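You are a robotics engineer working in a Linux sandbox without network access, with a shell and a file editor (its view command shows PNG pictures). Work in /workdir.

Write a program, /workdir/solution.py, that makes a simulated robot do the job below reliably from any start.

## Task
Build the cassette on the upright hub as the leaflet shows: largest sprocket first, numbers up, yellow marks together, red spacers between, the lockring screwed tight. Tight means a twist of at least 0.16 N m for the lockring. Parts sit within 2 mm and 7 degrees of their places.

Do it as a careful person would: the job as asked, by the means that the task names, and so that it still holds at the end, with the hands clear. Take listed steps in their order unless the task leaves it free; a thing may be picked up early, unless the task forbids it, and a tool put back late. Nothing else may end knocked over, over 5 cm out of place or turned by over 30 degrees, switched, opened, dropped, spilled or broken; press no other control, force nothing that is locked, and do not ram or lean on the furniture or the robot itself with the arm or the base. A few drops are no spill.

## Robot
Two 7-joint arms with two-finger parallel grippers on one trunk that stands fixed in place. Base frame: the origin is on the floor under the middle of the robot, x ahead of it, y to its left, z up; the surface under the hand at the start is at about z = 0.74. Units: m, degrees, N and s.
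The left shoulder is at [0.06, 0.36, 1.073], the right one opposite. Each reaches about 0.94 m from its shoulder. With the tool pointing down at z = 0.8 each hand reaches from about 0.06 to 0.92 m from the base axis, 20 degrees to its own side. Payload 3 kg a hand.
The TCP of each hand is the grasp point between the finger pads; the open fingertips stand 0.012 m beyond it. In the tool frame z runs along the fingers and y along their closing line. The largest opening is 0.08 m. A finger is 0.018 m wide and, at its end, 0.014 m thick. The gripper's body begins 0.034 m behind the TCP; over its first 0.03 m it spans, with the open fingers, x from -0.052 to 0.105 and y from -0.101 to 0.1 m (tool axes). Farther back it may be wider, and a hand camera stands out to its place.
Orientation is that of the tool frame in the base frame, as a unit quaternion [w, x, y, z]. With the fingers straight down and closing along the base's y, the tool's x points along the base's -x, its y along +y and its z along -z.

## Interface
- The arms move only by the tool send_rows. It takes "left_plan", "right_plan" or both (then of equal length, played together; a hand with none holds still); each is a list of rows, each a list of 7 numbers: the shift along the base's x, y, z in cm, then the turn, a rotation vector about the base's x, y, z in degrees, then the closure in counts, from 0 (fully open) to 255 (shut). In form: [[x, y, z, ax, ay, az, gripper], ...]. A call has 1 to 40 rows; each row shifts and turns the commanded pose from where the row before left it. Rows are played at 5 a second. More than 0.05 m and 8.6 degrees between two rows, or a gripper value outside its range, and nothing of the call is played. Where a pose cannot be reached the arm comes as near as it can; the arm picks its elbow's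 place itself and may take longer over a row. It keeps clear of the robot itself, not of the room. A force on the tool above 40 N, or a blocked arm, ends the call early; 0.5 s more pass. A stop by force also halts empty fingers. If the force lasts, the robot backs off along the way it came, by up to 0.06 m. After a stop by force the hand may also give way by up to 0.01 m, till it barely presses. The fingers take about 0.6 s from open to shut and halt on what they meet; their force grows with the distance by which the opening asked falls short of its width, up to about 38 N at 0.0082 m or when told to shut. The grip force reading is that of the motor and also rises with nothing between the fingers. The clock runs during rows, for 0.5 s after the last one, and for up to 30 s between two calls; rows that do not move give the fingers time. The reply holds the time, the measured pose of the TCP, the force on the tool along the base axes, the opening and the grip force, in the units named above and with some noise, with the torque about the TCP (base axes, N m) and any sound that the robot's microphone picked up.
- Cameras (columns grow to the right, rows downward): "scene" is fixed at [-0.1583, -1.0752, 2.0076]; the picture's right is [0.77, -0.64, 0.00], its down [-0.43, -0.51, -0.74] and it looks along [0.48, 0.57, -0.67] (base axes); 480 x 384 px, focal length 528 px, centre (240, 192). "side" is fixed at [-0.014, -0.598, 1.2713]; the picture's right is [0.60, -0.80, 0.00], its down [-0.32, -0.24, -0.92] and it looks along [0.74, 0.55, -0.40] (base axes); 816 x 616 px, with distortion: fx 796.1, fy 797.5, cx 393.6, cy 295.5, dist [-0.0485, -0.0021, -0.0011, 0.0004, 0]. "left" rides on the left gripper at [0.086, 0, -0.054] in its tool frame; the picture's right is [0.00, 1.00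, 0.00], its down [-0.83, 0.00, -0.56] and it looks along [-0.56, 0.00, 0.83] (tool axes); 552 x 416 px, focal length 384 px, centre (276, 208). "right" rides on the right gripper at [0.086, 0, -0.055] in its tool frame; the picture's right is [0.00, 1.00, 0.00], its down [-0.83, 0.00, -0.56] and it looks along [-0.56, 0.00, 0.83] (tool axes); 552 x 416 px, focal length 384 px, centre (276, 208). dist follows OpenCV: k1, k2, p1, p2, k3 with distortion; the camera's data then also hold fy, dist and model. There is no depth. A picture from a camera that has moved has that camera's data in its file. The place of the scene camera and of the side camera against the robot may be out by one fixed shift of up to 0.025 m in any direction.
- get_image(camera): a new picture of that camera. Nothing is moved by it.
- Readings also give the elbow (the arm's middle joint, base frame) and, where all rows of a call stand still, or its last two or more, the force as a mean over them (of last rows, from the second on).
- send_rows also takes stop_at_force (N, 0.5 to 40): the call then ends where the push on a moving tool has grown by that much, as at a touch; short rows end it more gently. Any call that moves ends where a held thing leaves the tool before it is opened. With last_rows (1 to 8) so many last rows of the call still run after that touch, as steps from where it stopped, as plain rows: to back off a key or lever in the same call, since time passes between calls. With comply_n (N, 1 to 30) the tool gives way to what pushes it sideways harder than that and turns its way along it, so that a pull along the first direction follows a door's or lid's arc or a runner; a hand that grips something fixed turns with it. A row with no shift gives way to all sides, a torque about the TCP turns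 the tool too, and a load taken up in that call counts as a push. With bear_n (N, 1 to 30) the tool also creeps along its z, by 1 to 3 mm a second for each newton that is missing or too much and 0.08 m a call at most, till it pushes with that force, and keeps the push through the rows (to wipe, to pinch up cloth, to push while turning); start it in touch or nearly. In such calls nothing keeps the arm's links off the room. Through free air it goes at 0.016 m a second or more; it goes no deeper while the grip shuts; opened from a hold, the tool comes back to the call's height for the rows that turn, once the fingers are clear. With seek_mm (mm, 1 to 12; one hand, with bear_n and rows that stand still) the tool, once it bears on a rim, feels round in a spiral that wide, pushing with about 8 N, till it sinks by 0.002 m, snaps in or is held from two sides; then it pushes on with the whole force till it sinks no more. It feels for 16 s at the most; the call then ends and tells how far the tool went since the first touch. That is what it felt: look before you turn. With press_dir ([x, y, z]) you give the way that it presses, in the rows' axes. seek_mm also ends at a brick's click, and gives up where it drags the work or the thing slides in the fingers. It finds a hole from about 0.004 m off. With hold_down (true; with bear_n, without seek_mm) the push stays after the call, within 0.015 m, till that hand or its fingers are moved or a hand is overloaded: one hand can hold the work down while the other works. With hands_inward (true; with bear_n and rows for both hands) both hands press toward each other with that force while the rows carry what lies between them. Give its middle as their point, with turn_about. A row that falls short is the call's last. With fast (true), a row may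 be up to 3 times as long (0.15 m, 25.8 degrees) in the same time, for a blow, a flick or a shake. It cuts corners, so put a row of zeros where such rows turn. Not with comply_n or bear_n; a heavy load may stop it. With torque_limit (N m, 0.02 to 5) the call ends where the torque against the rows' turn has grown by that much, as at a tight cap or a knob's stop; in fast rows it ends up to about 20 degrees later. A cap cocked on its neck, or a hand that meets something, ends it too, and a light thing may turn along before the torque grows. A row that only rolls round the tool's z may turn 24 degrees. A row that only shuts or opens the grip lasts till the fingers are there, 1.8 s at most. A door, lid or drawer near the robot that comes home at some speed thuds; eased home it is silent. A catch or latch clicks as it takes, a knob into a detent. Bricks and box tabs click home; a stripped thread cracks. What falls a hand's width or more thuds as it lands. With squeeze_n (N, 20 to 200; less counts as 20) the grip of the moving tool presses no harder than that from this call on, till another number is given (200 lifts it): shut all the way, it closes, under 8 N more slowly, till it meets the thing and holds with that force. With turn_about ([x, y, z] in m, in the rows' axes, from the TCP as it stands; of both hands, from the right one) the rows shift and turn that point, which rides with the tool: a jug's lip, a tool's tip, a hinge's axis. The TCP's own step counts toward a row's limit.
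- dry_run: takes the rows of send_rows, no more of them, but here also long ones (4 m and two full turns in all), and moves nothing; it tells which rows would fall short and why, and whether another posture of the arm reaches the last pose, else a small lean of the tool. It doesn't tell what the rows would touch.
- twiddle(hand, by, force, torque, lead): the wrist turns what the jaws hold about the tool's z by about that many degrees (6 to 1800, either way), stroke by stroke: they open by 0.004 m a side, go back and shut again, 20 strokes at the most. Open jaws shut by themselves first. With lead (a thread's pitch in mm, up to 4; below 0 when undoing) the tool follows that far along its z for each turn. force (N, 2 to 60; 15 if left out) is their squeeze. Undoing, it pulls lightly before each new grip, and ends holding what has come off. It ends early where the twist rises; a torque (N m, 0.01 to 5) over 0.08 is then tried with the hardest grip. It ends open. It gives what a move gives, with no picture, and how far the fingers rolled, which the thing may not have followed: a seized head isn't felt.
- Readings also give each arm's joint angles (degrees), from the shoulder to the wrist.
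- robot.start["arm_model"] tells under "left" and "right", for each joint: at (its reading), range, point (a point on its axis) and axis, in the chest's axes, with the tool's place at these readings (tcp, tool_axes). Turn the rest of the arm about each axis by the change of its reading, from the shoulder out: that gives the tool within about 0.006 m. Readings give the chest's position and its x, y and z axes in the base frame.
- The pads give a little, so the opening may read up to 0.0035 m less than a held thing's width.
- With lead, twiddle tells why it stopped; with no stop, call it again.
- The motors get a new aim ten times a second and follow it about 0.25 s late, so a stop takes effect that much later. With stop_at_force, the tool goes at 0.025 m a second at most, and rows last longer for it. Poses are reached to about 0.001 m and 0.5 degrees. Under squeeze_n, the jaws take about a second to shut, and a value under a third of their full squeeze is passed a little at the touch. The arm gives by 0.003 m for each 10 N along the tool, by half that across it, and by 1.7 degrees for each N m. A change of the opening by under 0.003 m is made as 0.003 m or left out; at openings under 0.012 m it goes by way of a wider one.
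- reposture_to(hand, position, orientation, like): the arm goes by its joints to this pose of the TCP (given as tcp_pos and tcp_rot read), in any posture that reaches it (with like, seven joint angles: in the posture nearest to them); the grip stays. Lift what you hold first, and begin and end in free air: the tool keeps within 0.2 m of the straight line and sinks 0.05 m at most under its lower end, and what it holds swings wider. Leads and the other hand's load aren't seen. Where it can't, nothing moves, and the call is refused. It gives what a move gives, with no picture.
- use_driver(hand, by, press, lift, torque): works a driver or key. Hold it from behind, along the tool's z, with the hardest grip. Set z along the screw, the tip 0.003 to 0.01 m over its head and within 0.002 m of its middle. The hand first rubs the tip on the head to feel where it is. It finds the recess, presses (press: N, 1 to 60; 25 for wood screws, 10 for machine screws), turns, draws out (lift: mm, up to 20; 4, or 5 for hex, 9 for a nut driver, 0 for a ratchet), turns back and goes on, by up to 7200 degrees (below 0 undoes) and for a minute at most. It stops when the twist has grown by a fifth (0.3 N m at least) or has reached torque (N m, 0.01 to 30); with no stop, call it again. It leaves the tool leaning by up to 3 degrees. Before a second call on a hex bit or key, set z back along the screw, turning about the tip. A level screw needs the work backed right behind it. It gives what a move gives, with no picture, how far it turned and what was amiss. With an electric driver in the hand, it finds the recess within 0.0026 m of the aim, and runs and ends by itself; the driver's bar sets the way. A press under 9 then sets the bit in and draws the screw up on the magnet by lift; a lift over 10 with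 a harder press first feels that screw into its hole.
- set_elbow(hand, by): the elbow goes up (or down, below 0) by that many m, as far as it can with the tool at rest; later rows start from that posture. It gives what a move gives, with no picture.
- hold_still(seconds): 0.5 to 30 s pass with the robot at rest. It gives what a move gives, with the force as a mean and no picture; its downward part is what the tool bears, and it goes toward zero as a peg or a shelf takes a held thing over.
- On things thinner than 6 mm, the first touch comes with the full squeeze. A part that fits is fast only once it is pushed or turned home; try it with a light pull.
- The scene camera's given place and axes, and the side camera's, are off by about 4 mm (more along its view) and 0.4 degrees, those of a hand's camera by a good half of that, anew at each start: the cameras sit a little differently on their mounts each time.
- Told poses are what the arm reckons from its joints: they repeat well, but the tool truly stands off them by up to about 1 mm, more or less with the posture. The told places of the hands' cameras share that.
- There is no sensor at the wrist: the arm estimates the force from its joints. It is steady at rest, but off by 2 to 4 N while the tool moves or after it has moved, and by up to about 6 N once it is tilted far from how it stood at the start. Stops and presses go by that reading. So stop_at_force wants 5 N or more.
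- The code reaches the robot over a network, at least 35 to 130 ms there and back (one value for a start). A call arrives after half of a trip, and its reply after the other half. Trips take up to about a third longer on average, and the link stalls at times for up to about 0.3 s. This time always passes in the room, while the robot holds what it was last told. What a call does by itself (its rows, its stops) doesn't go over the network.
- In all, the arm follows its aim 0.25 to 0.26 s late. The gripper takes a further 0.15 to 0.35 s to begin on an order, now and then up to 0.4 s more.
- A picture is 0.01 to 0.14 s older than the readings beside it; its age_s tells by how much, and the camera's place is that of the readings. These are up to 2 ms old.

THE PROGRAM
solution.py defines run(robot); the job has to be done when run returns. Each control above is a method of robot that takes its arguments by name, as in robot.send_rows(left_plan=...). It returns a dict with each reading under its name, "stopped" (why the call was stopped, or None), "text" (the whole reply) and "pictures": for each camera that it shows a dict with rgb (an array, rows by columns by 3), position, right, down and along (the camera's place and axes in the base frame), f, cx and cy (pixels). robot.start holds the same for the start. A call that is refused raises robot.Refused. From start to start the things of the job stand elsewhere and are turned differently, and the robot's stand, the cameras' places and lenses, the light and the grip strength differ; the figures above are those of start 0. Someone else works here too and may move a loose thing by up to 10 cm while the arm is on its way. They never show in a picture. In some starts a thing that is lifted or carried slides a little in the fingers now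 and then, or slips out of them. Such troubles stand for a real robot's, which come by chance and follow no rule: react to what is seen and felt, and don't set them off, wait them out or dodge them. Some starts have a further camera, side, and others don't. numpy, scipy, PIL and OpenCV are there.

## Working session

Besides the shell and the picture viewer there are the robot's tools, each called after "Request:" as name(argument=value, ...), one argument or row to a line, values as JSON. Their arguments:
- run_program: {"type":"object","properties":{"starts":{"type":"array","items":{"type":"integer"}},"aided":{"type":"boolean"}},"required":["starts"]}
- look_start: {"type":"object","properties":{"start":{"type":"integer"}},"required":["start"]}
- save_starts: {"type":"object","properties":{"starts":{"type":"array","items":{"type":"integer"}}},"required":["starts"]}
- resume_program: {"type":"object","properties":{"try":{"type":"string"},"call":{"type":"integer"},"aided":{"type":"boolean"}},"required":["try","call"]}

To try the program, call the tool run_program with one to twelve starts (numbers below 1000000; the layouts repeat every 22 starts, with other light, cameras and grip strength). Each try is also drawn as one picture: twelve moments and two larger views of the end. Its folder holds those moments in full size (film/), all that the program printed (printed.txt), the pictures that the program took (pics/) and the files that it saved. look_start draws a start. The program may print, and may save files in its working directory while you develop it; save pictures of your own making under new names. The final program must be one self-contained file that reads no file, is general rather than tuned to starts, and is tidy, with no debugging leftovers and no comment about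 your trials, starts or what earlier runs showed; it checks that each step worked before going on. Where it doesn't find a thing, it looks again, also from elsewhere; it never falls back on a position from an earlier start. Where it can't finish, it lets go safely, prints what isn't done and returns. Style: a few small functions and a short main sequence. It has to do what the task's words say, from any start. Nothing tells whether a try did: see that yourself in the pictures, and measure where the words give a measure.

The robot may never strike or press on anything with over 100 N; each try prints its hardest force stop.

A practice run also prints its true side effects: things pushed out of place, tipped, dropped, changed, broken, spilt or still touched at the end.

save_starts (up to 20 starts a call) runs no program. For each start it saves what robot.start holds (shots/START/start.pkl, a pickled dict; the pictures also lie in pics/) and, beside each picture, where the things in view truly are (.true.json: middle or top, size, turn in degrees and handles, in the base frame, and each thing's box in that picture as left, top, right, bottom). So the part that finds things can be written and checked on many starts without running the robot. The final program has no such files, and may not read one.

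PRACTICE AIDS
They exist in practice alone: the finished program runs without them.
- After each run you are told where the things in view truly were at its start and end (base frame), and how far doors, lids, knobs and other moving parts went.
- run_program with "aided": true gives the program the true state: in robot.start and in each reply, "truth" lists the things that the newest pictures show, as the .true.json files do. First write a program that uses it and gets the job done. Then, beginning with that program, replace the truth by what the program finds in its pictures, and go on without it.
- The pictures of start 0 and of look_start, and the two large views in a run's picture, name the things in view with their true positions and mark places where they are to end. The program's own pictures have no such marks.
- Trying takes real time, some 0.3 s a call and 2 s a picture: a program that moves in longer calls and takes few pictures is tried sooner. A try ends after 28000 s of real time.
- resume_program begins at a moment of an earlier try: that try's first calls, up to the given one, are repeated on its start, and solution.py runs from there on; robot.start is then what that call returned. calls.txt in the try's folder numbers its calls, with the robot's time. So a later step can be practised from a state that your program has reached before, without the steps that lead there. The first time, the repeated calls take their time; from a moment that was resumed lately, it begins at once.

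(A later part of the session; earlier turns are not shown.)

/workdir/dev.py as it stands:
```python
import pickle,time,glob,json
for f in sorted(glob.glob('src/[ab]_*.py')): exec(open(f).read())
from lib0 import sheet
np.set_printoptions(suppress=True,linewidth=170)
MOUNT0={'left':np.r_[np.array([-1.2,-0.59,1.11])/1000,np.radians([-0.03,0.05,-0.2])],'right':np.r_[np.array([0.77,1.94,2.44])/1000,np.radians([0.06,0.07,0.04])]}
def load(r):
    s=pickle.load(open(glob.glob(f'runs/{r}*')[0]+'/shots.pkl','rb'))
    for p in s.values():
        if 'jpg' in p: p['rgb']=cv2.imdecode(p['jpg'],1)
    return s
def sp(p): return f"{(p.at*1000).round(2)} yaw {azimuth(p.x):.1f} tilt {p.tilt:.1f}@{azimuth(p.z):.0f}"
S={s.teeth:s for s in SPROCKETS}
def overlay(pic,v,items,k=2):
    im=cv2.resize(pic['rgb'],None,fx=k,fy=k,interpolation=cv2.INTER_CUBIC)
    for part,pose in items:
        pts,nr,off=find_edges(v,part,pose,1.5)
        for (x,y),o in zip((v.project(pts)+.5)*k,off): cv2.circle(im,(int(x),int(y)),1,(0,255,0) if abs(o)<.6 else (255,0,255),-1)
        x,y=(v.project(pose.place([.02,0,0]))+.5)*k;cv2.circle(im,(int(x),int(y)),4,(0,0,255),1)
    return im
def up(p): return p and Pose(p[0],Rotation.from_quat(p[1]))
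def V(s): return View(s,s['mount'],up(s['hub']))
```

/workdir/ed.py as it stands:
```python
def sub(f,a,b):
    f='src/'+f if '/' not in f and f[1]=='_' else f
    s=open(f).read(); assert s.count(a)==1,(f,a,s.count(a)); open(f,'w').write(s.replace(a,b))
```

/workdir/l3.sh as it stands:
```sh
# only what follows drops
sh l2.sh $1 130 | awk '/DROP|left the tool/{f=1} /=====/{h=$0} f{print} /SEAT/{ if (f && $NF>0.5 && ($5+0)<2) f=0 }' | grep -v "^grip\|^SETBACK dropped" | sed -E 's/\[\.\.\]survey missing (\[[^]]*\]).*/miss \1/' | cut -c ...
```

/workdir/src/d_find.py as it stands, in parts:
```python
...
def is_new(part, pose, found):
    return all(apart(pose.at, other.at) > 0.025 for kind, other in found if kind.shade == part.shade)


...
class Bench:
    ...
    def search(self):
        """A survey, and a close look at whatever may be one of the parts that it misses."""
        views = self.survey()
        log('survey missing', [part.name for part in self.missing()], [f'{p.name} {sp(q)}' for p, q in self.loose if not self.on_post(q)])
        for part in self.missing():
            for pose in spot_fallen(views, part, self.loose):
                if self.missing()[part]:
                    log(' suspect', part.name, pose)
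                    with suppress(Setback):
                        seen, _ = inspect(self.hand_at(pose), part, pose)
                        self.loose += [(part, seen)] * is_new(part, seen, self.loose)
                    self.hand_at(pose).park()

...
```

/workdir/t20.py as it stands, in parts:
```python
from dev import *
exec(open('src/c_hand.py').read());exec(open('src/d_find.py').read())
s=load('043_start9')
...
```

```bash
cd /workdir; cat src/e_pick.py
```

```text
# ---------------------------------------------------------------- taking parts

PINCH_DEPTH = 0.014
POST_WIDTH = 0.0388     # with a smaller opening the jaws bear on a spacer's post too


def tip_over(hand, sprocket, pose):
    """Pushes the marked side up and over with one finger, till the far side rests on the mat."""
    ahead, opening = heading(tipping_direction(pose)), 0.055 if pose.tilt < 8 else 0.075
    rim = pose.at - pose.z * sprocket.thickness - (ahead - pose.z * (ahead @ pose.z)) * sprocket.radius
    touch = hand.lean_out(Pose(rim, hand.edgewise(azimuth(ahead), 72)) @ Pose([0, hand.outward * opening / 2, -0.001]), rim)
    if not touch:
        raise Setback(f'{sprocket.name} is out of reach')
    hand.opening = opening
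    behind = touch - ahead * 0.004
    hand.go(*hand.approach(behind + UP * 0.04), behind + UP * 0.016)
    hand.touch(behind)
    behind = hand.aim
    for forward, up in (0.005, 0), (0.007, 0.006), (0.012, 0.01), (0.016, 0.012), (0.008, 0.02):
        hand.move(behind + ahead * forward + UP * up, step=0.002)
    hand.go(behind + ahead * 0.008 + UP * 0.06)


def swing_up(hand, sprocket, pose):
    """How the fingers follow a leaning sprocket's high rim as it swings up on its foot into line with them.

    Gives the tool's poses, the opening that the first needs, and the sprocket's pose in the hand at the last.
    """
    ahead = heading(azimuth(pose.z))
    uphill = sin(pose.tilt) * UP - cos(pose.tilt) * ahead
    foot, hinge = pose.at - pose.z * sprocket.thickness - uphill * sprocket.radius, np.cross(UP, ahead)
    angles, path = np.linspace(PINCH_PITCH - pose.tilt, 0, 5), []
    gaps = (PINCH_DEPTH * sin(angles) + sprocket.thickness) / cos(angles)
    for angle, gap in zip(angles[0] - angles, gaps):
        rim = Pose(foot + turn(hinge, angle).apply(2 * sprocket.radius * uphill), hand.edgewise(azimuth(ahead), PINCH_PITCH))
        path.append(rim @ Pose([0, hand.outward * gap / 2, PINCH_DEPTH - FINGERTIP]))
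    return path, gaps[0] + 0.008, path[-1].inv() @ pose.turned(hinge, angles[0], foot)


def pinch(hand, sprocket, pose):
    """Takes a leaning sprocket by its faces; gives its pose in the hand."""
    path, hand.opening, hold = swing_up(hand, sprocket, pose)
    above = path[0] - path[0].z * 0.05
    hand.go(*hand.approach(above), path[0] - path[0].z * 0.02)
    hand.move(path[0], step=0.004)
    hand.grip(0, squeeze_n=20)
    hand.way_back = path[::-1]
    hand.move(*path[1:], step=0.003)
    hand.go(path[-1] + UP * 0.03, step=0.01, squeeze_n=200)
    log('  width', hand.width)
    if not 0.0005 < hand.width < 0.004:
        raise Setback(f'{sprocket.name} did not come with the hand')
    return hold


def level(pose):
    return Pose(pose.at, turn(UP, azimuth(pose.x)))


def grips(part, lean):
    """The sides, counted from the part's x, from which it lies well in the jaws, and the depth of the fingertips."""
    if isinstance(part, Sprocket):
        return np.r_[126:247:20, -54:67:20], 0.0035
    return np.arange(0, 360, 45), 0.0047 + 0.00015 * lean


def plan_grip(hand, part, pose, most_lean):
    """A grip across the part, leaning as little as it can, that suits both its place and the hub."""
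    away, mark = azimuth(hand.hub.at - hand.shoulder), azimuth(hand.hub.x)
    for lean in range(0, most_lean + 1, 3):
        sides, depth = grips(part, lean)
        for side in sorted(sides, key=lambda side: abs(wrap(side + mark - away - 20 * hand.outward))):
            slant = lean * np.sign(cos(side + mark - away))
            grip = Pose(-UP * part.thickness / 2, downward(side, slant)) @ Pose(UP * (depth - part.thickness / 2 - FINGERTIP))
            pick, place = level(pose) @ grip, hand.hub @ grip
            if hand.can_roll(pick) and hand.clears_hub(pick) and hand.reaches(*hand.route(pick), *hand.route(place - UP * 0.03, pick)):
                log('grip', part.name, 'side', round(wrap(side + mark)), 'lean', slant)
                return grip
    return None


def straddle(hand, goal, width):
    """Lowers the open jaws round a part; with little room, one finger first finds its side."""
    if abs(hand.opening - width) > 0.004:
        hand.go(goal + UP * 0.012, step=0.02)
    else:
        finger = goal.place([0, hand.opening / 2, FINGERTIP])
        aslant = goal.turned(goal.x, 5, finger)
        hand.go(aslant + goal.y * 0.002 + UP * 0.012, step=0.02)
        hand.touch(aslant + goal.y * 0.002)
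        goal += UP * (hand.aim.at[2] - aslant.at[2]) - goal.y * 0.0012
        hand.move(hand.aim - goal.y * 0.0032, step=0.001)
        hand.move(goal, step=0.002)
    hand.touch(goal)
    log('  miss', (hand.pose.at - goal.at) * 1000)


def take_across(hand, part, pose, grip):
    """Picks a part up by its rim, turning a little each time that the jaws meet its post; gives its pose in the hand."""
    wide = hand.opening = min(2 * part.radius + 0.016, WIDE_OPEN)
    hand.go(*hand.route(level(pose) @ grip + UP * 0.05))
    pose, quality = measure(hand.look(), part, [pose], reach=0.02, play=0.0003 if part is LOCKRING else 0.003)
    log('take', part.name, pose, quality)
    if quality < 0.55 or pose.tilt > 8:
        raise Setback(f'{part.name} is not where it was')
    for twist in (0, 22, -11, 11) if part is SPACER else (0,):
        pose = level(pose).turned(UP, twist)
        straddle(hand, pose @ grip, 2 * part.radius)
        hold = hand.pose.inv() @ pose
        hand.shut()
        log('  gripped', hand.width)
        if hand.width > max(POST_WIDTH, 2 * part.radius - 0.005):
            hand.lift(UP * 0.03)
            return hold - [0, hold.at[1], 0]
        hand.grip(wide)
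    raise Setback(f'{part.name} is not between the fingers')


# ---------------------------------------------------------------- parts that have fallen

PEG_TOP, POST_RADIUS = 0.78, 0.019
SPLINE_TIPS = 0.0138    # radius at which a flat finger meets the wall of a sprocket's bore


def obstacles(bench):
    """Points on the posts, the loose parts and the hub's rim."""
    posts = [[*at[:2], PEG_TOP] + circle(radius) for _, at in bench.posts for radius in (0.008, POST_RADIUS)]
    return np.vstack([bench.nearest.hub.at + circle(SPLINE_RADIUS)] + posts + [pose.place(circle(part.radius)) for part, pose in bench.loose])


def grip_width(part):
    return part.radius - SPLINE_TIPS if part.is_wide else 2 * part.radius


def fallen_grips(part, pose):
    """Tool poses that close along a level diameter: across the part or, if it is wide, on one wall."""
    offset, lines = 0, heading(azimuth(pose.z) + np.arange(0, 360, 22.5))
    if part.is_wide:
        offset, lines = (SPLINE_TIPS + part.radius) / 2, pose.rot.apply(heading(90 + np.arange(part.teeth) * 360 / part.teeth))
    for line in azimuth(lines.T):
        if abs(heading(line) @ pose.z) * grip_width(part) > 0.004:
            continue
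        middle = pose.at - pose.z * part.thickness / 2 + heading(line) * offset
        for side in line - 90, line + 90:
            for lean in range(-40, 41, 8):
                low_corner = np.sign(lean) * max(0, 0.009 - part.thickness / 2 / max(sin(abs(lean)), 1e-3))
                tool = Pose(middle - UP * 0.0035, downward(side, lean)) @ Pose([low_corner, 0, -FINGERTIP])
                if -tool.z @ pose.z > cos(45 if part.is_wide else 60):
                    yield tool


def reach_for(bench, hand, part, pose, goal):
    """Brings the fingers to a fallen part, by a grip that is free and suits the part's goal too."""
    points, is_thin_and_flat = obstacles(bench), pose.tilt < 4 and part is not LOCKRING

    def drawback(tool):
        there = goal @ pose.inv() @ tool
        hits = 5 * in_fingers(tool, points, hand.opening).sum() + in_body(tool, points, 0).sum() + 200 * (not hand.clears_hub(there))
        stretch = 200 * apart(there.at, hand.shoulder) + 15 * (not hand.can_roll(there))
        tried = 20 * sum((tool.inv() @ other).rot.magnitude() < 0.5 and apart(tool.at, other.at) < 0.03 for other in bench.tried)
        lean = 3 * (180 - tool.tilt) * is_thin_and_flat + 40 * tool.z @ (UP + pose.z * part.is_wide)
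        return hits + stretch + tried + lean

    for tool in sorted(fallen_grips(part, pose), key=drawback):
        way_in = *hand.route(tool + tool.z * min(0.15, TRAVEL_HEIGHT - tool.at[2]) / tool.z[2]), tool - tool.z * 0.015
        if hand.can_roll(tool) and hand.clears_hub(tool) and hand.reaches(*way_in, tool):
            log('fallen grip', tool, 'hits', in_fingers(tool, points, hand.opening).sum(), in_body(tool, points, 0).sum())
            bench.tried.append(tool)
            hand.go(*way_in[:-1])
            hand.go(way_in[-1], step=0.01, stop_at_force=15)
            return straddle(hand, tool, grip_width(part))
    raise Setback(f'{part.name} is out of reach')


def take_fallen(bench, hand, part, pose, goal):
    """Picks a part up however it lies and takes it clear of the cassette; gives its pose in the hand."""
    width = grip_width(part)
    hand.opening = min(width + (0.007 if part.is_wide else 0.012), WIDE_OPEN)
    reach_for(bench, hand, part, pose, goal)
    hold = hand.pose.inv() @ pose
    hand.shut()
    log('  gripped', hand.width, width)
    on_post = not part.is_wide and bench.on_post(pose) and hand.width < POST_WIDTH
    if on_post or abs(hand.width - width) > (0.009 if part.is_wide else 0.005):
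        hand.release(width + 0.012, 0.06)
        raise Setback(f'{part.name} is not between the fingers')
    hand.lift(-hand.aim.z * 0.06)
    if is_plausible(pose):
        lacking = 0.1 + part.radius - apart((hand.aim @ hold).at, hand.hub.at)
        hand.go(hand.aim + heading(azimuth(pose.at - hand.hub.at)) * max(0, lacking))
    return hold


def drag_out(bench, hand, part, pose):
    """Draws a flat part a stretch round the hub's stand and toward the robot, by its bore; gives its new pose."""
    ahead, aside, _ = pose.at - hand.hub.at
    way = np.array([0, np.sign(aside), 0]) if ahead > 0 and abs(aside) < 0.07 else heading(180)
    length = 0.09 - abs(aside) if way[1] else min(0.07, ahead + np.sqrt(0.15 ** 2 - aside ** 2))
    hand.opening = 0
    reach_for(bench, hand, part, pose, pose + way * length)
    start = hand.aim
    hand.move(start + way * length, step=0.004, stop_at_force=10)
    pose += hand.aim.at - start.at - way * 0.01
    hand.move(hand.aim - hand.aim.z * 0.15)
    return pose


def set_down(hand, tool, girth):
    """Lowers what is held till it is borne, and lets it go."""
    hand.carry(tool + UP * 0.02, girth)
    hand.touch(tool - UP * 0.006)
    log('  set down', (hand.pose.at - tool.at) * 1000)
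    hand.release(hand.width + 0.012, 0.05)


def bare_place(bench, part):
    """The roomiest place for the part on the table in front of the hub, where both hands reach it."""
    x, y, _ = bench.nearest.hub.at
    places = np.array([[x - ahead, y + aside, TABLE + part.thickness]
                       for ahead in ((0.155,) if part.is_wide else (0.125, 0.155)) for aside in np.linspace(-0.06, 0.06, 7)])
    return max(places, key=lambda at: apart(at, obstacles(bench)).min())


def lay_flat(bench, hand, part, pose):
    """Moves a fallen narrow part to the bare table; gives its new pose."""
    place = bare_place(bench, part)
    hold = take_fallen(bench, hand, part, pose, pose)
    tool = Pose(place, downward(180 * hand.outward, 0))
    set_down(hand, tool - tool.rot.apply(hold.at) + UP * part.radius * sin((tool @ hold).tilt), part.radius)
    return Pose(place, level(tool @ hold).rot)


def return_to_post(bench, hand, sprocket, pose):
    """Sets a fallen wide sprocket on its post, so far off centre that it tips away from its mark; gives its new pose."""
    post = bench.post_of(sprocket)
    goal = Pose([post[0], post[1], PEG_TOP + sprocket.thickness], turn(UP, 180))
    hold = take_fallen(bench, hand, sprocket, pose, goal)
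    for twist in sorted(range(-180, 180, 30), key=abs):
        place = goal.turned(UP, twist) + heading(np.clip(twist, -30, 30)) * 0.009
        tool = hand.lean_out(place @ hold.inv(), place.at)
        if tool:
            log('  to post, twist', twist, tool)
            set_down(hand, tool, 1.7 * sprocket.radius)
            return place
    raise Setback(f'the post of {sprocket.name} is out of reach')


def lay_down(bench, hand, sprocket, hold, face_up):
    """Lays a pinched sprocket on the bare table, its numbers up; gives its new pose."""
    place, fingers = bare_place(bench, sprocket), hand.edgewise(0, PINCH_PITCH)
    middle = place + sprocket.radius * (heading(0) - fingers.apply(UP))
    tool = Pose(middle - fingers.apply(hold.at), fingers)
    hand.go(*hand.route(tool + UP * 0.06))
    if not face_up:
        hand.go(tool.turned(tool.z, -90 * hand.outward) + UP * 0.06)
        tool = tool.turned(tool.z, 180)
    hand.go(tool + UP * 0.06, tool + UP * 0.02, step=0.02)
    hand.touch(tool - UP * 0.001)
    hand.release(0.03, 0.05)
    return Pose(place, level(tool @ hold).rot)


def can_pinch(bench, hand, sprocket, pose):
    """Whether the sprocket leans so that the hand gets at its high rim."""
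    (tool, *rest), opening, _ = swing_up(hand, sprocket, pose)
    free = bench.on_post(pose) or not in_fingers(tool, obstacles(bench), opening - 0.004).any()
    return pose.tilt > 15 and abs(azimuth(pose.z)) < 85 and free and hand.can_roll(tool) and hand.clears_hub(tool) and hand.reaches(*hand.route(tool), *rest)


def take_wide(bench, hand, sprocket, pose):
    """Picks up a sprocket that is too wide for the jaws by its faces, at its mark; gives its pose in the hand."""
    for _ in range(12):
        pose, face_up = inspect(hand, sprocket, pose)
        bench.note_post(sprocket, pose, 0.0035)
        if can_pinch(bench, hand, sprocket, pose):
            hold = pinch(hand, sprocket, pose)
            log('  mark off', azimuth(hold.inv().at), face_up)
            if face_up and abs(azimuth(hold.inv().at)) < 20:
                return hold
            pose = lay_down(bench, hand, sprocket, hold, face_up)
        elif bench.on_post(pose):
            tip_over(hand, sprocket, pose)
        else:
            pose = return_to_post(bench, hand, sprocket, pose)
    raise Setback(f'{sprocket.name} cannot be taken by its mark')


def take_narrow(bench, part, pose):
    """Picks a part up across its diameter; gives the hand that has it, and its pose in that hand."""
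    for _ in range(8):
        hand = bench.turn_to(bench.hand_at(pose))
        undisturbed = pose.tilt < 7 and (part is LOCKRING or part is SPACER and bench.on_post(pose, 0.006))
        if is_plausible(pose) and not undisturbed:
            pose, face_up = inspect(hand, part, pose)
            if not face_up:
                raise Setback(f'{part.name} lies upside down')
        if not isinstance(part, Sprocket):
            pose = pose.turned(pose.z, 45 * round(wrap(azimuth(hand.hub.x) - azimuth(pose.x)) / 45))
        lies_level = pose.tilt < 7 and is_plausible(pose)
        if lies_level:
            taker, most_lean = (hand, 21) if is_raised(pose) else (bench.turn_to(bench.nearest), 3)
            if grip := plan_grip(taker, part, pose, most_lean):
                return taker, take_across(taker, part, pose, grip)
        under_hub = lies_level and apart(pose.at, hand.hub.at) < 0.125 and part is not LOCKRING
        pose = (drag_out if under_hub else lay_flat)(bench, bench.turn_to(hand), part, pose)
    raise Setback(f'{part.name} does not come to lie where it can be taken')
```

```bash
cd /workdir; cat src/f_fit.py src/g_main.py src/z_dev.py
```

```text
# ---------------------------------------------------------------- building the stack

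FINGER_THICKNESS = 0.014
WRIST_OVER = [45, 48, -12, 100, -135, 60, 70]       # joint angles with the wrist above a level tool


def seat_height(stack):
    """The height of the top of these parts on the hub, from the axle's end."""
    return sum(part.thickness for part in stack) - FIRST_SEAT


def hub_in(view, eyes):
    """The hub's pose as this picture has it."""
    end, quality = measure(view, AXLE, [eyes.hub], reach=0.003, play=0.0002, lean=0.01)
    return Pose(end.at, eyes.hub.rot) if quality > 0.6 else eyes.hub


def sight(eyes, hand, part, hold):
    """Measures the held part and the axle in one picture: the part's pose in the hand, the hub's pose, the quality."""
    view, expected = eyes.look(), hand.pose @ hold
    pose, quality = follow(view, part, [expected.turned(hand.pose.y, angle) for angle in (0, -7, 7)], 0.015)
    if quality < 0.55:
        slid = [expected.turned(hand.pose.y, pivot).turned(expected.z, twist) + hand.pose.rot.apply([x, y, 0])
                for pivot, twist, x, y in product(range(-16, 17, 8), (-6, 0, 6), (-0.003, 0, 0.003), (-0.002, 0, 0.002))]
        pose, quality = best_fit([(pose, quality)] + [refine(view, part, guess, 0.003, 4) for guess in slid])
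    hub = hub_in(view, eyes)
    log('  sight rel', (pose.at - hub.at) * 1000, 'yaw', round(wrap(azimuth(pose.x) - azimuth(eyes.hub.x)), 1), 'tilt', round(pose.tilt, 1), round(azimuth(pose.z)), round(quality, 2), 'moved', (expected.inv() @ pose).at * 1000)
    return hand.pose.inv() @ pose, hub, quality


def centre(eyes, hand, part, hold, height):
    """Brings the held part level over the hub, mark to groove, its top at this height."""
    for _ in range(4):
        hold, hub, quality = sight(eyes, hand, part, hold)
        if quality < 0.35 or hand.width < 0.0005:
            raise Setback(f'{part.name} is not in the hand')
        error = (hub + UP * height).inv() @ hand.pose @ hold
        if np.hypot(*error.at[:2]) < 0.0006 and abs(error.at[2]) < 0.002 and error.rot.magnitude() < 0.025:
            break
        hand.go((hub + UP * height) @ hold.inv(), step=0.004)
    return hold, hub


def thread_on(eyes, hand, part, hold, release):
    """Lowers the held part onto the splines till its top is at the height `release`."""
    on_rim = part.thickness - AXLE_RISE
    through = max(on_rim - 0.003, release + 0.0008)
    for attempt in range(7):
        hold, hub = centre(eyes, hand, part, hold, on_rim + 0.002)
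        hand.move((hub + UP * (through - 0.002)) @ hold.inv(), step=0.002, stop_at_force=10)
        reached, quality = hub.inv() @ hand.pose @ hold, 1
        if attempt and reached.at[2] > through:
            hand.seek(3)
            seen, hub, quality = sight(eyes, hand, part, hold)
            reached = hub.inv() @ hand.pose @ seen
        log('  reached', reached, 'release', release)
        if reached.at[2] < through and reached.tilt < 5 and quality > 0.35:
            hand.move(hand.pose - UP * (reached.at[2] - release), step=0.004, stop_at_force=10)
            return
        hand.move(hand.pose + UP * (on_rim + 0.004 - reached.at[2]), (hub + UP * (on_rim + 0.004)) @ hold.inv(), step=0.004)
    raise Setback(f'{part.name} does not go onto the splines')


def watch_hub(eyes, distance):
    view = eyes.look_at(eyes.hub.at, distance, eyes.stances((0, 10), (0, 16), (30, 10), (60, -5), (0, 25)))
    if not view:
        raise Setback('the hub cannot be watched')
    return view


def put_on_by_faces(bench, hand, sprocket, hold):
    """Threads a pinched sprocket on under the other hand's camera, and draws the fingers out sideways."""
    eyes = bench.other(hand)
    goal = (eyes.hub + UP * 0.012) @ hold.inv()
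    beside, low = hand.beside_hub(hand.edgewise(0, PINCH_PITCH)), PEG_TOP + 2 * sprocket.radius * sin(PINCH_PITCH) + 0.02
    hand.go(at_least(hand.aim, low), Pose([*beside.at[:2], low], beside.rot), beside, step=0.02)
    if not hand.reposture(hand.beside_hub(hand.edgewise(0, 0)), WRIST_OVER) or hand.width < 0.0005:
        raise Setback(f'{sprocket.name} could not be brought level')
    hand.go(goal + UP * 0.02, goal)
    watch_hub(eyes, 0.2)
    room = FINGER_THICKNESS + 0.004 - SPACER.thickness if bench.stack else 0.001
    thread_on(eyes, hand, sprocket, hold, seat_height(bench.stack + [sprocket]) + room)
    hand.release(0.006, 0.06)
    eyes.park()


def put_on_across(bench, hand, part, hold):
    """Threads a part on under the hand's own camera and lets it go just over its seat."""
    hand.carry((hand.hub + UP * (part.thickness + 0.004)) @ hold.inv(), part.radius)
    grip = hold.inv()
    corner = FINGERTIP * -grip.z[2] + 0.009 * abs(grip.x[2]) - grip.at[2]
    below = part.thickness + SPACER.thickness * (part is not SPACER)
    thread_on(hand, hand, part, hold, seat_height(bench.stack + [part]) + max(0, corner - below + 0.0005))
    hand.release(2 * part.radius + 0.008, 0)
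    hand.move(hand.aim + UP * 0.05, step=0.01)


def on_hub(hand, part, seat):
    """Looks for the part on the hub: its pose as seen from its seat, and the quality of the fit."""
    view = watch_hub(hand, 0.16)
    seat = hub_in(view, hand) + UP * seat
    rises = np.arange(0, hand.hub.at[2] - seat.at[2] + 0.006, 0.004)
    planes = [seat] + [seat.turned(heading(side), tilt) for tilt in (10, 20) for side in range(0, 360, 450 // tilt)]
    pose, quality = follow(view, part, [plane + UP * rise for rise in rises for plane in planes], 0.004)
    log('SEAT', part.name, (pose.at - seat.at) * 1000, 'yaw', round(wrap(azimuth(pose.x) - azimuth(seat.x)), 1), 'tilt', round(pose.tilt, 1), round(azimuth(pose.z)), round(quality, 2))
    return seat.inv() @ pose, quality


def press(hand, direction, height, opening):
    """Straddles the hub along this azimuth and presses down; gives the tool's pose as it bears."""
    side = (hand.outward * (direction + 90) + 10) % 180 - 10
    over = Pose(hand.hub.at + UP * FINGERTIP, hand.stances((side, 0))[0])
    hand.opening = opening
    hand.go(*hand.route(over + UP * 0.025))
    hand.go(over + UP * 0.015)
    hand.touch(over + UP * (height - 0.007))
    bearing = over + UP * (hand.pose.at[2] - over.at[2])
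    log('  pressed', (bearing.at[2] - over.at[2] - height) * 1000)
    hand.release(opening + 0.006, 0.05)
    return bearing


def settle(bench, part):
    """Sees that the part lies on its seat, and presses it home if it hangs on the splines."""
    hand, seat = bench.nearest, seat_height(bench.stack + [part])
    for attempt in range(4):
        error, quality = on_hub(hand, part, seat)
        if quality > 0.45 and -0.004 < error.at[2] < 0.0015 and (part is SPACER or error.tilt < 4 and abs(azimuth(error.x)) < 5):
            return hand.park()
        press(hand, azimuth(hand.hub.x) + azimuth(error.z) + 20 * attempt, seat, 2 * SPLINE_RADIUS + 0.003)
    raise Setback(f'{part.name} does not lie on its seat')


def choose(bench, part):
    """A loose part of this kind: one that has fallen first, else one on the side that is farther from the hub."""
    poses = [pose for kind, pose in bench.loose if kind is part]
    if not poses:
        raise Setback(f'{part.name} was not found')
    pose = min(poses, key=lambda pose: (is_raised(pose), bench.hand_at(pose) is bench.nearest))
    log('=====', part.name, pose)
    bench.loose.remove((part, pose))
    return pose


def is_on_hub(bench, part, look):
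    """Whether a part that is nowhere on the table is on the hub already; one that lies astray there counts as loose."""
    if not bench.missing()[part]:
        return False
    hand, seat = bench.nearest, seat_height(bench.stack + [part])
    error, quality = on_hub(hand, look, seat)
    centred = np.hypot(*error.at[:2]) < 0.003 and (part not in SPROCKETS or abs(azimuth(error.x)) < 5)
    if quality < 0.6 or not centred:
        planes = [plane for height in np.linspace(seat, 0.008, 4) for plane in slants(hand.hub.at + UP * height) if plane.tilt < 50]
        pose, fit_astray = measure(watch_hub(hand, 0.2), look, planes, reach=0.05, play=0.006, lean=8)
        log('astray', hand.hub.inv() @ pose, fit_astray)
        bench.loose += [(part, pose)] * (fit_astray > 0.55)
    hand.park()
    return quality >= 0.6 and centred


def fit(bench, part):
    """Puts a sprocket or a spacer on the stack."""
    if not is_on_hub(bench, part, part):
        pose = choose(bench, part)
        if part.is_wide:
            hand = bench.hand_at(Pose(bench.post_of(part)))
            put_on_by_faces(bench, hand, part, take_wide(bench, hand, part, pose))
        else:
            hand, hold = take_narrow(bench, part, pose)
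            put_on_across(bench, hand, part, hold)
        hand.park()
    settle(bench, part)
    bench.stack.append(bench.to_fit.pop(0))


# ---------------------------------------------------------------- the lockring

TIGHT = 0.25        # N m
THREAD_PITCH = 0.001


def press_stack(bench):
    """Presses the stack together; gives the tool's pose with the fingertips on the last sprocket."""
    hand = bench.nearest
    floor = press(hand, 30 * hand.outward, seat_height(bench.stack), 0.042)
    hand.park()
    return floor


def set_lockring(bench):
    """Stands the lockring on the hub's thread."""
    hand, hold = take_narrow(bench, LOCKRING, choose(bench, LOCKRING))
    hand.carry((hand.hub + UP * 0.018) @ hold.inv(), LOCKRING.radius)
    hand.go((hand.hub + UP * 0.014) @ hold.inv())
    hand.touch(hand.hub @ hold.inv())
    log('ring', hand.hub.inv() @ hand.pose @ hold)
    if (hand.pose @ hold).at[2] > hand.hub.at[2] + 0.0088:
        hand.seek(4)
    hand.release(0.05, 0.05)


def tighten(bench, floor):
    """Screws the lockring down turn by turn, the fingertips always just clear of the last sprocket."""
    hand, seat = bench.nearest, seat_height(bench.stack + [LOCKRING])
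    if not is_on_hub(bench, LOCKRING, LOCKRING_ON_STEEL):
        set_lockring(bench)
    error, quality = on_hub(bench.turn_to(hand), LOCKRING_ON_STEEL, seat)
    if quality < 0.6 or np.hypot(*error.at[:2]) > 0.003:
        raise Setback('the lockring does not stand on the thread')
    hand.opening = 0.05
    hand.go(*hand.route(floor + UP * 0.03))
    for turns in range(10):
        height = max(0.0024, error.at[2] - turns * THREAD_PITCH)
        hand.grip(0.048)
        hand.go(floor + UP * height, step=0.005)
        stop = hand.twiddle(by=360, force=20, torque=TIGHT, lead=1000 * THREAD_PITCH if height > 0.0032 else 0.05)
        log('TW', height, (hand.pose.at - floor.at) * 1000, stop)
        if stop:
            break
    hand.release(0.05, 0.05)
    error, quality = on_hub(hand, LOCKRING_ON_STEEL, seat)
    if 'torque asked' not in stop or quality < 0.5 or error.at[2] > 0.0015:
        raise Setback('the lockring is not tight')
    hand.park()


# ---------------------------------------------------------------- the job

def persist(bench, step, *arguments):
    """Does a step; after a setback it clears the hands away, looks round and tries again."""
    for _ in range(4):
        try:
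            return step(bench, *arguments)
        except Setback as setback:
            log('SETBACK', setback); [hand.look() for hand in bench.hands]
            print(f'Trying again: {setback}')
            bench.clear_away()
            bench.search()
    return step(bench, *arguments)


def run(robot):
    bench = Bench(robot)
    try:
        persist(bench, Bench.prepare)
        for part in ORDER:
            persist(bench, fit, part)
        floor = persist(bench, press_stack)
        persist(bench, tighten, floor)
    except Setback as setback:
        missing = [part.name for part in bench.to_fit] + ['tight lockring']
        print(f'Stopped: {setback}. Not done: {", ".join(missing)}.')
        with suppress(Setback):
            bench.clear_away()
import pickle,base64
np.set_printoptions(suppress=True,linewidth=170,precision=2)
shots={};TRUTH=[None];NCALL=[0];LOG=open('log.txt','w')
def sp(p): return f"{(p.at*1000).round(2)} yaw {azimuth(p.x):.1f} tilt {p.tilt:.1f}@{azimuth(p.z):.0f}"
def log(*a): print(*[sp(x) if isinstance(x,Pose) else round(float(x),4) if isinstance(x,float) else x for x in a],file=LOG,flush=True)
def look(self):
    r=self.robot.get_image(camera=self.side);pic=r['pictures'][self.side];TRUTH[0]=r.get('truth')
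    shots[len(shots)]=dict(pic,rgb=None,jpg=cv2.imencode('.png',pic['rgb'])[1],mount=self.mount.copy(),side=self.side,hub=pk(self.hub),tool=pk(self.pose));LOG.write(f'[{len(shots)-1}]')
    return View(pic,self.mount,self.hub)
Hand.look=look
def log_call(self,o):
    l=self.reading;k=self.side;t=l['text']
    odd=l['stopped'] or ('short' in t and t[max(0,t.index('short')-40):][:80].replace('\n',' '))
    if 'sound' in t.lower(): log('   SOUND',t[t.lower().index('sound'):][:100].replace('\n',' '))
    if odd or VERBOSE or 'seek_mm' in o: log(f"   {k} t={l['clock']} {(self.pose.at*1000).round(1)} F{l[k+'_wrist_force']} w{self.width} {'SEEK' if 'seek_mm' in o else ''} {l.get(f'the {k} tool went since the first touch','')} {(odd or '').split('; the commanded pose')[0].replace('the force on the tool changed by as much as was asked','FORCE')}")
def log_miss(self,goal,whole):
    miss=goal.inv()@self.pose
    if whole and (np.linalg.norm(miss.at)>.002 or miss.rot.magnitude()>.025): log('   MISS',self.side,(self.pose.at-goal.at)*1000,np.degrees(miss.rot.magnitude()),self.pose.at*1000)
VERBOSE=False
def save(): pickle.dump(shots,open('shots.pkl','wb'))
PARTS={p.name:p for p in SPROCKETS+[SPACER,LOCKRING]}
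def pk(p): return p and (p.at,p.rot.as_quat())
def up(p): return p and Pose(p[0],Rotation.from_quat(p[1]))
def dump(b,name):
    log('STATE',name,'clock',max(h.reading['clock'] for h in b.hands))
    pickle.dump(dict(hands=[(h.mount,pk(h.hub),h.home_joints,h.opening) for h in b.hands],loose=[(k.name,pk(p)) for k,p in b.loose],stack=[k.name for k in b.stack]),open(f'state_{name}.pkl','wb'))
def restore(b,s):
    s=pickle.loads(base64.b64decode(s))
    for h,(m,hub,j,o) in zip(b.hands,s['hands']): h.mount,h.hub,h.home_joints,h.opening=m,up(hub),j,o
    b.loose=[(PARTS[k],up(p)) for k,p in s['loose']];b.stack=[PARTS[k] for k in s['stack']]
```

```bash
cd /workdir; cat ed.py; python - <<'E'
from ed import sub
sub('src/f_fit.py',"""        bench.loose += [(part, pose)] * (fit_astray > 0.55)
""","""        if fit_astray > 0.55:
            bench.loose.append((part, pose))
""")
sub('src/d_find.py',"""                        self.loose += [(part, seen)] * is_new(part, seen, self.loose)
""","""                        if is_new(part, seen, self.loose):
                            self.loose.append((part, seen))
""")
E
sh l3.sh 046_start9
```

```text
def sub(f,a,b):
    f='src/'+f if '/' not in f and f[1]=='_' else f
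    s=open(f).read(); assert s.count(a)==1,(f,a,s.count(a)); open(f,'w').write(s.replace(a,b))
DROP right [768 34 914] -0.4 t173@2
[81][82] right t=717 [767 34 922] F[-0.2, -2.7, 2.8] w0.0 stopped in row 3 (right hand): the force on the tool
miss []
===== spacer [692 -96 744] 104 t1.7@-154
[89]inspect spacer [691 -95 743] -0.0 t5.2@2 1.0 
[90]take spacer [689 -95 743] -180 t0.1@-19 0.8417
 gripped 0.0
 left t=778 [689 -95 762] F[-0.9, -1.9, 0.6] w0.0501 stopped in row 1 (left hand): the force on the tool passe
 gripped 0.0
 gripped 0.0373
SETBACK spacer is not between the fingers
miss []
===== spacer [694 -91 745] 105 t1.4@127
[99]inspect spacer [693 -90 743] 0.0 t4.4@-7 1.0 
[100]take spacer [691 -90 743] -180 t0.2@163 0.9083
 gripped 0.0
 gripped 0.0373
 left t=886 [691 -90 752] F[-0.9, -0.5, 2.5] w0.0573 stopped in row 1 (left hand): the force on the tool passe
 gripped 0.0391
 reached [-0.23 -0.25 -5.7] 0.2 t0.1@-53 release -0.0201
[103]SEAT spacer [-0.18 -0.13 -0.43] -0.3 t1.0 -71 0.91
DROP left [707 344 810] -9.5 t179@-95
miss []
===== S18 [708 343 776] 164 t0.5@125
[127]inspect S18 [707 343 776] 164 t0.2@-111 1.0 [110]
[128]take S18 [707 343 776] 164 t0.3@167 1.0
 gripped 0.077
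 reached [0.61 -0.24 -6.0] 0.3 t0.3@-133 release -0.015
[131]SEAT S18 [-0.24 0.24 0.15] -0.4 t0.4 -153 0.82
DROP left [768 34 911] -0.5 t179@90
[134][135] left t=1194 [767 35 913] F[6.2, -3.2, -0.7] w0.0168 stopped in row 3 (left hand): the force on the 
 left t=1195 [767 35 913] F[8.0, -3.6, -1.5] w0.0168 stopped in row 2 (left hand): the force on the tool passe
 left t=1196 [767 35 913] F[7.2, -3.9, -1.8] w0.0168 stopped in row 3 (left hand): the force on the tool passe
 left t=1197 [767 35 913] F[7.8, -4.1, -2.3] w0.0168 stopped in row 2 (left hand): the force on the tool passe
 left t=1198 [767 35 913] F[6.6, -2.8, -2.8] w0.0168 stopped in row 3 (left hand): the force on the tool passe
 left t=1199 [767 35 913] F[7.3, -3.9, -2.9] w0.0168 stopped in row 2 (left hand): the force on the tool passe
 left t=1200 [767 35 917] F[0.0, -0.2, 0.8] w0.0 stopped in row 2 (left hand): the force on the tool passed it
miss ['spacer']
 suspect spacer [610 295 779] -3.9 t1.1@178
[142]inspect spacer [608 294 778] -0.0 t0.7@87 1.0 
 suspect spacer [610 219 778] -2.0 t1.2@-171
[143]inspect spacer [608 219 778] -0.0 t0.9@44 1.0 
[144]SEAT spacer [-0.87 0.16 -1.8] -0.3 t1.4 177 1.0
DROP right [755 -293 820] -19 t174@-21
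miss ['S16']
 suspect S16 [755 -350 774] 156 t37@85
[156]inspect S16 [755 -350 773] 155 t37@84 0.9933 [145]
===== S16 [755 -350 773] 155 t37@84
[157]inspect S16 [755 -351 773] 155 t37@84 1.0 [151]
fallen grip [755 -351 781] 84 t180@0 hits 0 0
 gripped 0.0688 0.0699
 set down [-0.47 -0.02 -5.5]
[158]inspect S16 [642 74 742] -109 t0.5@-162 1.0 [75]
[159]take S16 [641 74 742] -109 t0.1@-141 1.0
 left t=1430 [642 75 752] F[-0.2, -0.9, 2.5] w0.0697 stopped in row 1 (left hand): the force on the tool passe
 gripped 0.0685
 reached [-0.51 0.13 -1.7] 0.2 t0.3@-168 release -0.0108
 left t=1454 [767 35 901] F[-0.5, 0.2, 0.4] w0.0685 SEEK [-0.0008, 0.0, 0.0003] stopped in row 5 (left hand): 
 reached [0.44 0.3 -10] -0.3 t0.7@-64 release -0.0108
[166]SEAT S16 [-0.2 -0.04 0.65] -0.2 t0.3 172 0.76
 left t=1529 [736 136 924] F[-0.1, -0.2, -0.5] w0.0386 stopped in row 6 (left hand): the held thing left the t
DROP left [736 136 924] 10 t179@167
miss ['S14']
 suspect S14 [730 154 751] 159 t13@-90
[181]inspect S14 [730 154 750] 159 t14@-92 1.0 [59]
===== S14 [730 154 750] 159 t14@-92
[182]inspect S14 [730 154 750] 159 t14@-91 1.0 [59]
fallen grip [730 153 758] 89 t172@-91 hits 0 22
 gripped 0.0605 0.0619
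 set down [1.0 -1.4 -3.6]
[183]inspect S14 [641 72 742] -109 t0.5@176 1.0 [76]
[184]take S14 [649 47 740] -118 t14@-31 0.1048
SETBACK S14 is not where it was
miss []
===== S14 [679 -20 744] -110 t0.3@-112
[193]inspect S14 [678 -18 742] -110 t0.6@165 1.0 [93]
fallen grip [681 -18 751] -172 t164@8 hits 0 0
[194]inspect S14 [651 -19 742] -115 t0.1@159 1.0 [94]
[195]take S14 [649 -19 742] -115 t0.1@-89 1.0
 gripped 0.0612
 reached [-0.22 0.26 -5.7] 0.5 t0.1@85 release -0.0067
[198]SEAT S14 [0.19 -0.08 0.53] 1.0 t0.4 158 0.74
DROP left [767 34 926] 0.1 t179@-90
miss []
===== spacer [917 111 743] 0.0 t0.2@151
[208]inspect spacer [918 111 743] -0.0 t1.8@-131 1.0 
SETBACK spacer is out of reach
miss []
===== spacer [917 111 743] -0.0 t0.1@-132
[217]inspect spacer [918 111 743] 0.0 t1.1@-73 1.0 
SETBACK spacer is out of reach
miss []
===== spacer [917 110 743] 0.0 t0.3@130
[226]inspect spacer [918 111 743] -0.0 t1.7@-89 1.0 
GAVE UP spacer spacer is out of reach
===== S12 [708 448 779] -179 t0.8@160
[227]inspect S12 [707 449 777] -179 t0.9@-97 1.0 [98]
[228]take S12 [707 449 776] -179 t0.3@156 1.0
 gripped 0.0531
DROP left [717 381 820] 6.5 t179@-11
miss []
===== S12 [708 448 777] -179 t0.5@-168
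[237]inspect S12 [707 448 776] -179 t1.1@-80 1.0 [94]
[238]take S12 [707 449 776] -179 t0.3@133 1.0
 gripped 0.0531
 reached [-0.36 0.06 -2.5] -0.0 t0.5@26 release -0.0051
 left t=2009 [766 35 908] F[0.6, -0.5, 1.2] w0.0529 SEEK [-0.0012, 0.0004, -0.0003] stopped in row 5 (left han
 reached [0.89 -0.17 -2.5] -1.5 t4.1@-180 release -0.0051
 left t=2019 [766 35 909] F[0.6, 0.7, 2.0] w0.0529 SEEK [-0.0008, 0.0, 0.0001] stopped in row 5 (left hand): i
 reached [0.43 0.01 -1.3] 0.0 t3.8@173 release -0.0051
 left t=2030 [764 35 910] F[0.1, 0.8, 1.5] w0.0529 SEEK [-0.0017, 0.0001, 0.0003] stopped in row 5 (left hand)
 reached [1.3 0.15 -0.17] -0.8 t0.3@-62 release -0.0051
 left t=2039 [764 34 909] F[0.0, 0.3, 1.6] w0.0529 SEEK [-0.0013, -0.0008, 0.0001] stopped in row 5 (left hand
 reached [1. 0.27 -0.55] 0.7 t0.4@18 release -0.0051
 left t=2051 [765 26 909] F[1.6, 0.8, 7.5] w0.0529 SEEK [-0.0012, -0.0078, -0.0001] 
 reached [0.53 8.3 -0.44] 0.9 t0.1@-31 release -0.0051
 left t=2076 [766 26 909] F[1.5, 3.8, 9.5] w0.0529 SEEK [0.001, -0.0058, -0.0013] 
 reached [-0.91 8.4 -0.92] 4.5 t1.2@89 release -0.0051
SETBACK S12 does not go onto the splines
[266][267][268]survey missing [] 
===== S12 [707 448 776] 175 t0.1@172
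[269]inspect S12 [706 448 776] 175 t0.9@-87 1.0 [99]
[270]take S12 [706 449 776] 175 t0.3@178 1.0
 gripped 0.0531
 reached [-0.04 0.26 1.9] -0.1 t0.6@-46 release -0.0051
 left t=2164 [770 35 908] F[0.5, 0.9, 2.1] w0.0529 SEEK [0.0007, 0.0006, -0.0049] stopped in row 5 (left hand)
 reached [-1.5 0.22 -1.8] -3.3 t8.0@170 release -0.0051
 left t=2177 [766 35 909] F[1.8, -0.6, 2.2] w0.0529 SEEK [-0.0012, 0.0006, -0.0002] stopped in row 5 (left han
 reached [0.67 -0.08 -1.1] -1.4 t2.1@-179 release -0.0051
 left t=2190 [765 35 909] F[0.1, -0.4, 2.0] w0.0529 SEEK [-0.0011, 0.0008, 0.0] stopped in row 5 (left hand): 
 reached [0.82 -0.18 -0.91] 0.1 t0.8@143 release -0.0051
 left t=2198 [764 35 909] F[0.3, 0.1, 2.0] w0.0529 SEEK [-0.0017, 0.0001, 0.0002] stopped in row 5 (left hand)
 reached [1.2 -0.14 -0.33] -0.6 t0.1@-99 release -0.0051
 left t=2206 [764 35 909] F[0.2, -0.4, 2.2] w0.0529 SEEK [-0.0019, 0.0002, 0.0003] stopped in row 5 (left hand
 reached [1.2 -0.05 -0.09] -0.6 t0.3@-21 release -0.0051
 left t=2215 [756 37 908] F[1.3, -2.1, 7.6] w0.0529 SEEK [-0.0092, 0.0019, 0.0002] 
 reached [9.1 -1.5 -0.66] -0.9 t1.8@-4 release -0.0051
SETBACK S12 does not go onto the splines
miss []
===== S12 [708 448 778] 171 t0.3@-151
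[299]inspect S12 [706 448 776] 171 t0.2@-140 1.0 [98]
[300]take S12 [706 448 776] 171 t0.2@155 1.0
 gripped 0.0534
 reached [0.12 -0.03 -2.9] 0.0 t0.3@-14 release -0.0051
 left t=2297 [765 35 908] F[-1.9, 0.2, 2.5] w0.0534 SEEK [-0.0007, 0.0001, -0.0012] stopped in row 5 (left han
 reached [0.44 -0.05 -2.6] -1.2 t4.6@174 release -0.0051
 left t=2307 [764 35 909] F[0.4, -0.6, 2.3] w0.0534 SEEK [-0.0008, 0.0001, 0.0003] stopped in row 5 (left hand
 reached [0.54 -0.07 -1.4] -1.4 t4.3@-180 release -0.0051
 left t=2329 [767 31 909] F[1.5, -5.0, 9.0] w0.0534 SEEK [0.0021, -0.0037, -0.0002] 
 reached [-2.5 3.9 -0.76] -1.7 t0.3@39 release -0.0051
 left t=2355 [764 26 908] F[1.8, 0.2, 8.6] w0.0534 SEEK [0.0006, -0.0062, -0.0017] 
 reached [-0.1 8.7 -1.0] 2.4 t1.8@94 release -0.0051
 left t=2381 [766 30 908] F[-1.4, 3.1, 8.9] w0.0534 SEEK [0.0031, -0.0011, -0.0003] 
 reached [-2.1 5.2 -0.6] -1.2 t0.2@145 release -0.0051
 left t=2406 [762 29 908] F[-1.7, -1.5, 8.5] w0.0529 SEEK [-0.001, -0.0023, -0.0006] 
 reached [0.45 6.3 -0.29] -7.2 t0.3@11 release -0.0051
GAVE UP S12 S12 does not go onto the splines
 pressed 5.9
===== lockring [604 -57 748] -0.0 t3.2@-108
[328]take lockring [604 -54 748] 179 t4.2@139 0.7667
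 gripped 0.0389
DROP left [767 34 923] -45 t179@-176
miss ['lockring']
 suspect lockring [917 121 763] 0.1 t3.5@-67
[337]inspect lockring [918 111 764] -0.0 t0.5@47 1.0 
===== lockring [918 111 764] -0.0 t0.5@47
SETBACK lockring is out of reach
miss ['lockring']
 suspect lockring [917 121 764] 0.1 t3.8@-68
[346]inspect lockring [918 111 763] -0.0 t1.3@28 1.0 
===== lockring [918 111 763] -0.0 t1.3@28
SETBACK lockring is out of reach
miss ['lockring']
 suspect lockring [917 124 762] -0.6 t60@89
[355]inspect lockring [918 111 763] 0.0 t0.5@99 1.0 
===== lockring [918 111 763] 0.0 t0.5@99
GAVE UP lockring lockring is out of reach
END
```

```bash
cd /workdir; grep -n "t=119[0-9]" -B8 runs/046_start9/log.txt | cut -c1-250 | head -30; cat sh.py; python sh.py 046_start9 132 133 134 135 229 239 328 329 330
```

```text
182-===== spacer [610.34 369.81 777.74] yaw -89.8 tilt 0.3@-149
183-grip spacer side 0 lean 0.0
184-[132]take spacer [609.27 369.48 777.53] yaw -179.8 tilt 0.7@167 0.8333
185-  miss [ 0.13 -0.18  0.27]
186-  gripped 0.0403
187-[133]  sight rel [-0.11 -0.12  6.76] yaw 0.3 tilt 0.4 102 0.64 moved [-0.06  0.29 -0.17]
188-DROP left [768.   34.4 911.7] yaw -0.5 tilt 179.8@90
189-SETBACK dropped
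190:[134][135]   left t=1194.8 [767.9  35.  913.2] F[6.2, -3.2, -0.7] w0.0168   stopped in row 3 (left hand): the force on the tool passed its limit at 46 N (the readings are from after the stop)
191:   left t=1195.8 [767.8  35.  913.2] F[8.0, -3.6, -1.5] w0.0168   stopped in row 2 (left hand): the force on the tool passed its limit at 40 N (the readings are from after the stop)
192:   left t=1196.7 [767.9  35.  913.3] F[7.2, -3.9, -1.8] w0.0168   stopped in row 3 (left hand): the force on the tool passed its limit at 52 N (the readings are from after the stop)
193:   left t=1197.7 [767.7  35.  913.3] F[7.8, -4.1, -2.3] w0.0168   stopped in row 2 (left hand): the force on the tool passed its limit at 40 N (the readings are from after the stop)
194:   left t=1198.6 [767.8  35.  913.3] F[6.6, -2.8, -2.8] w0.0168   stopped in row 3 (left hand): the force on the tool passed its limit at 53 N (the readings are from after the stop)
195:   left t=1199.5 [767.6  35.  913.3] F[7.3, -3.9, -2.9] w0.0168   stopped in row 2 (left hand): the force on the tool passed its limit at 40 N (the readings are from after the stop)
from dev import *
import sys
s=load(sys.argv[1]);names=[int(k) for k in sys.argv[2:]]
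ims=[s[k]['rgb'].copy() for k in names]
for k,i in zip(names,ims): cv2.putText(i,str(k),(5,25),0,.8,(255,255,0),2)
sheet(ims,2 if len(ims)<5 else 3,'v/a.png')
```

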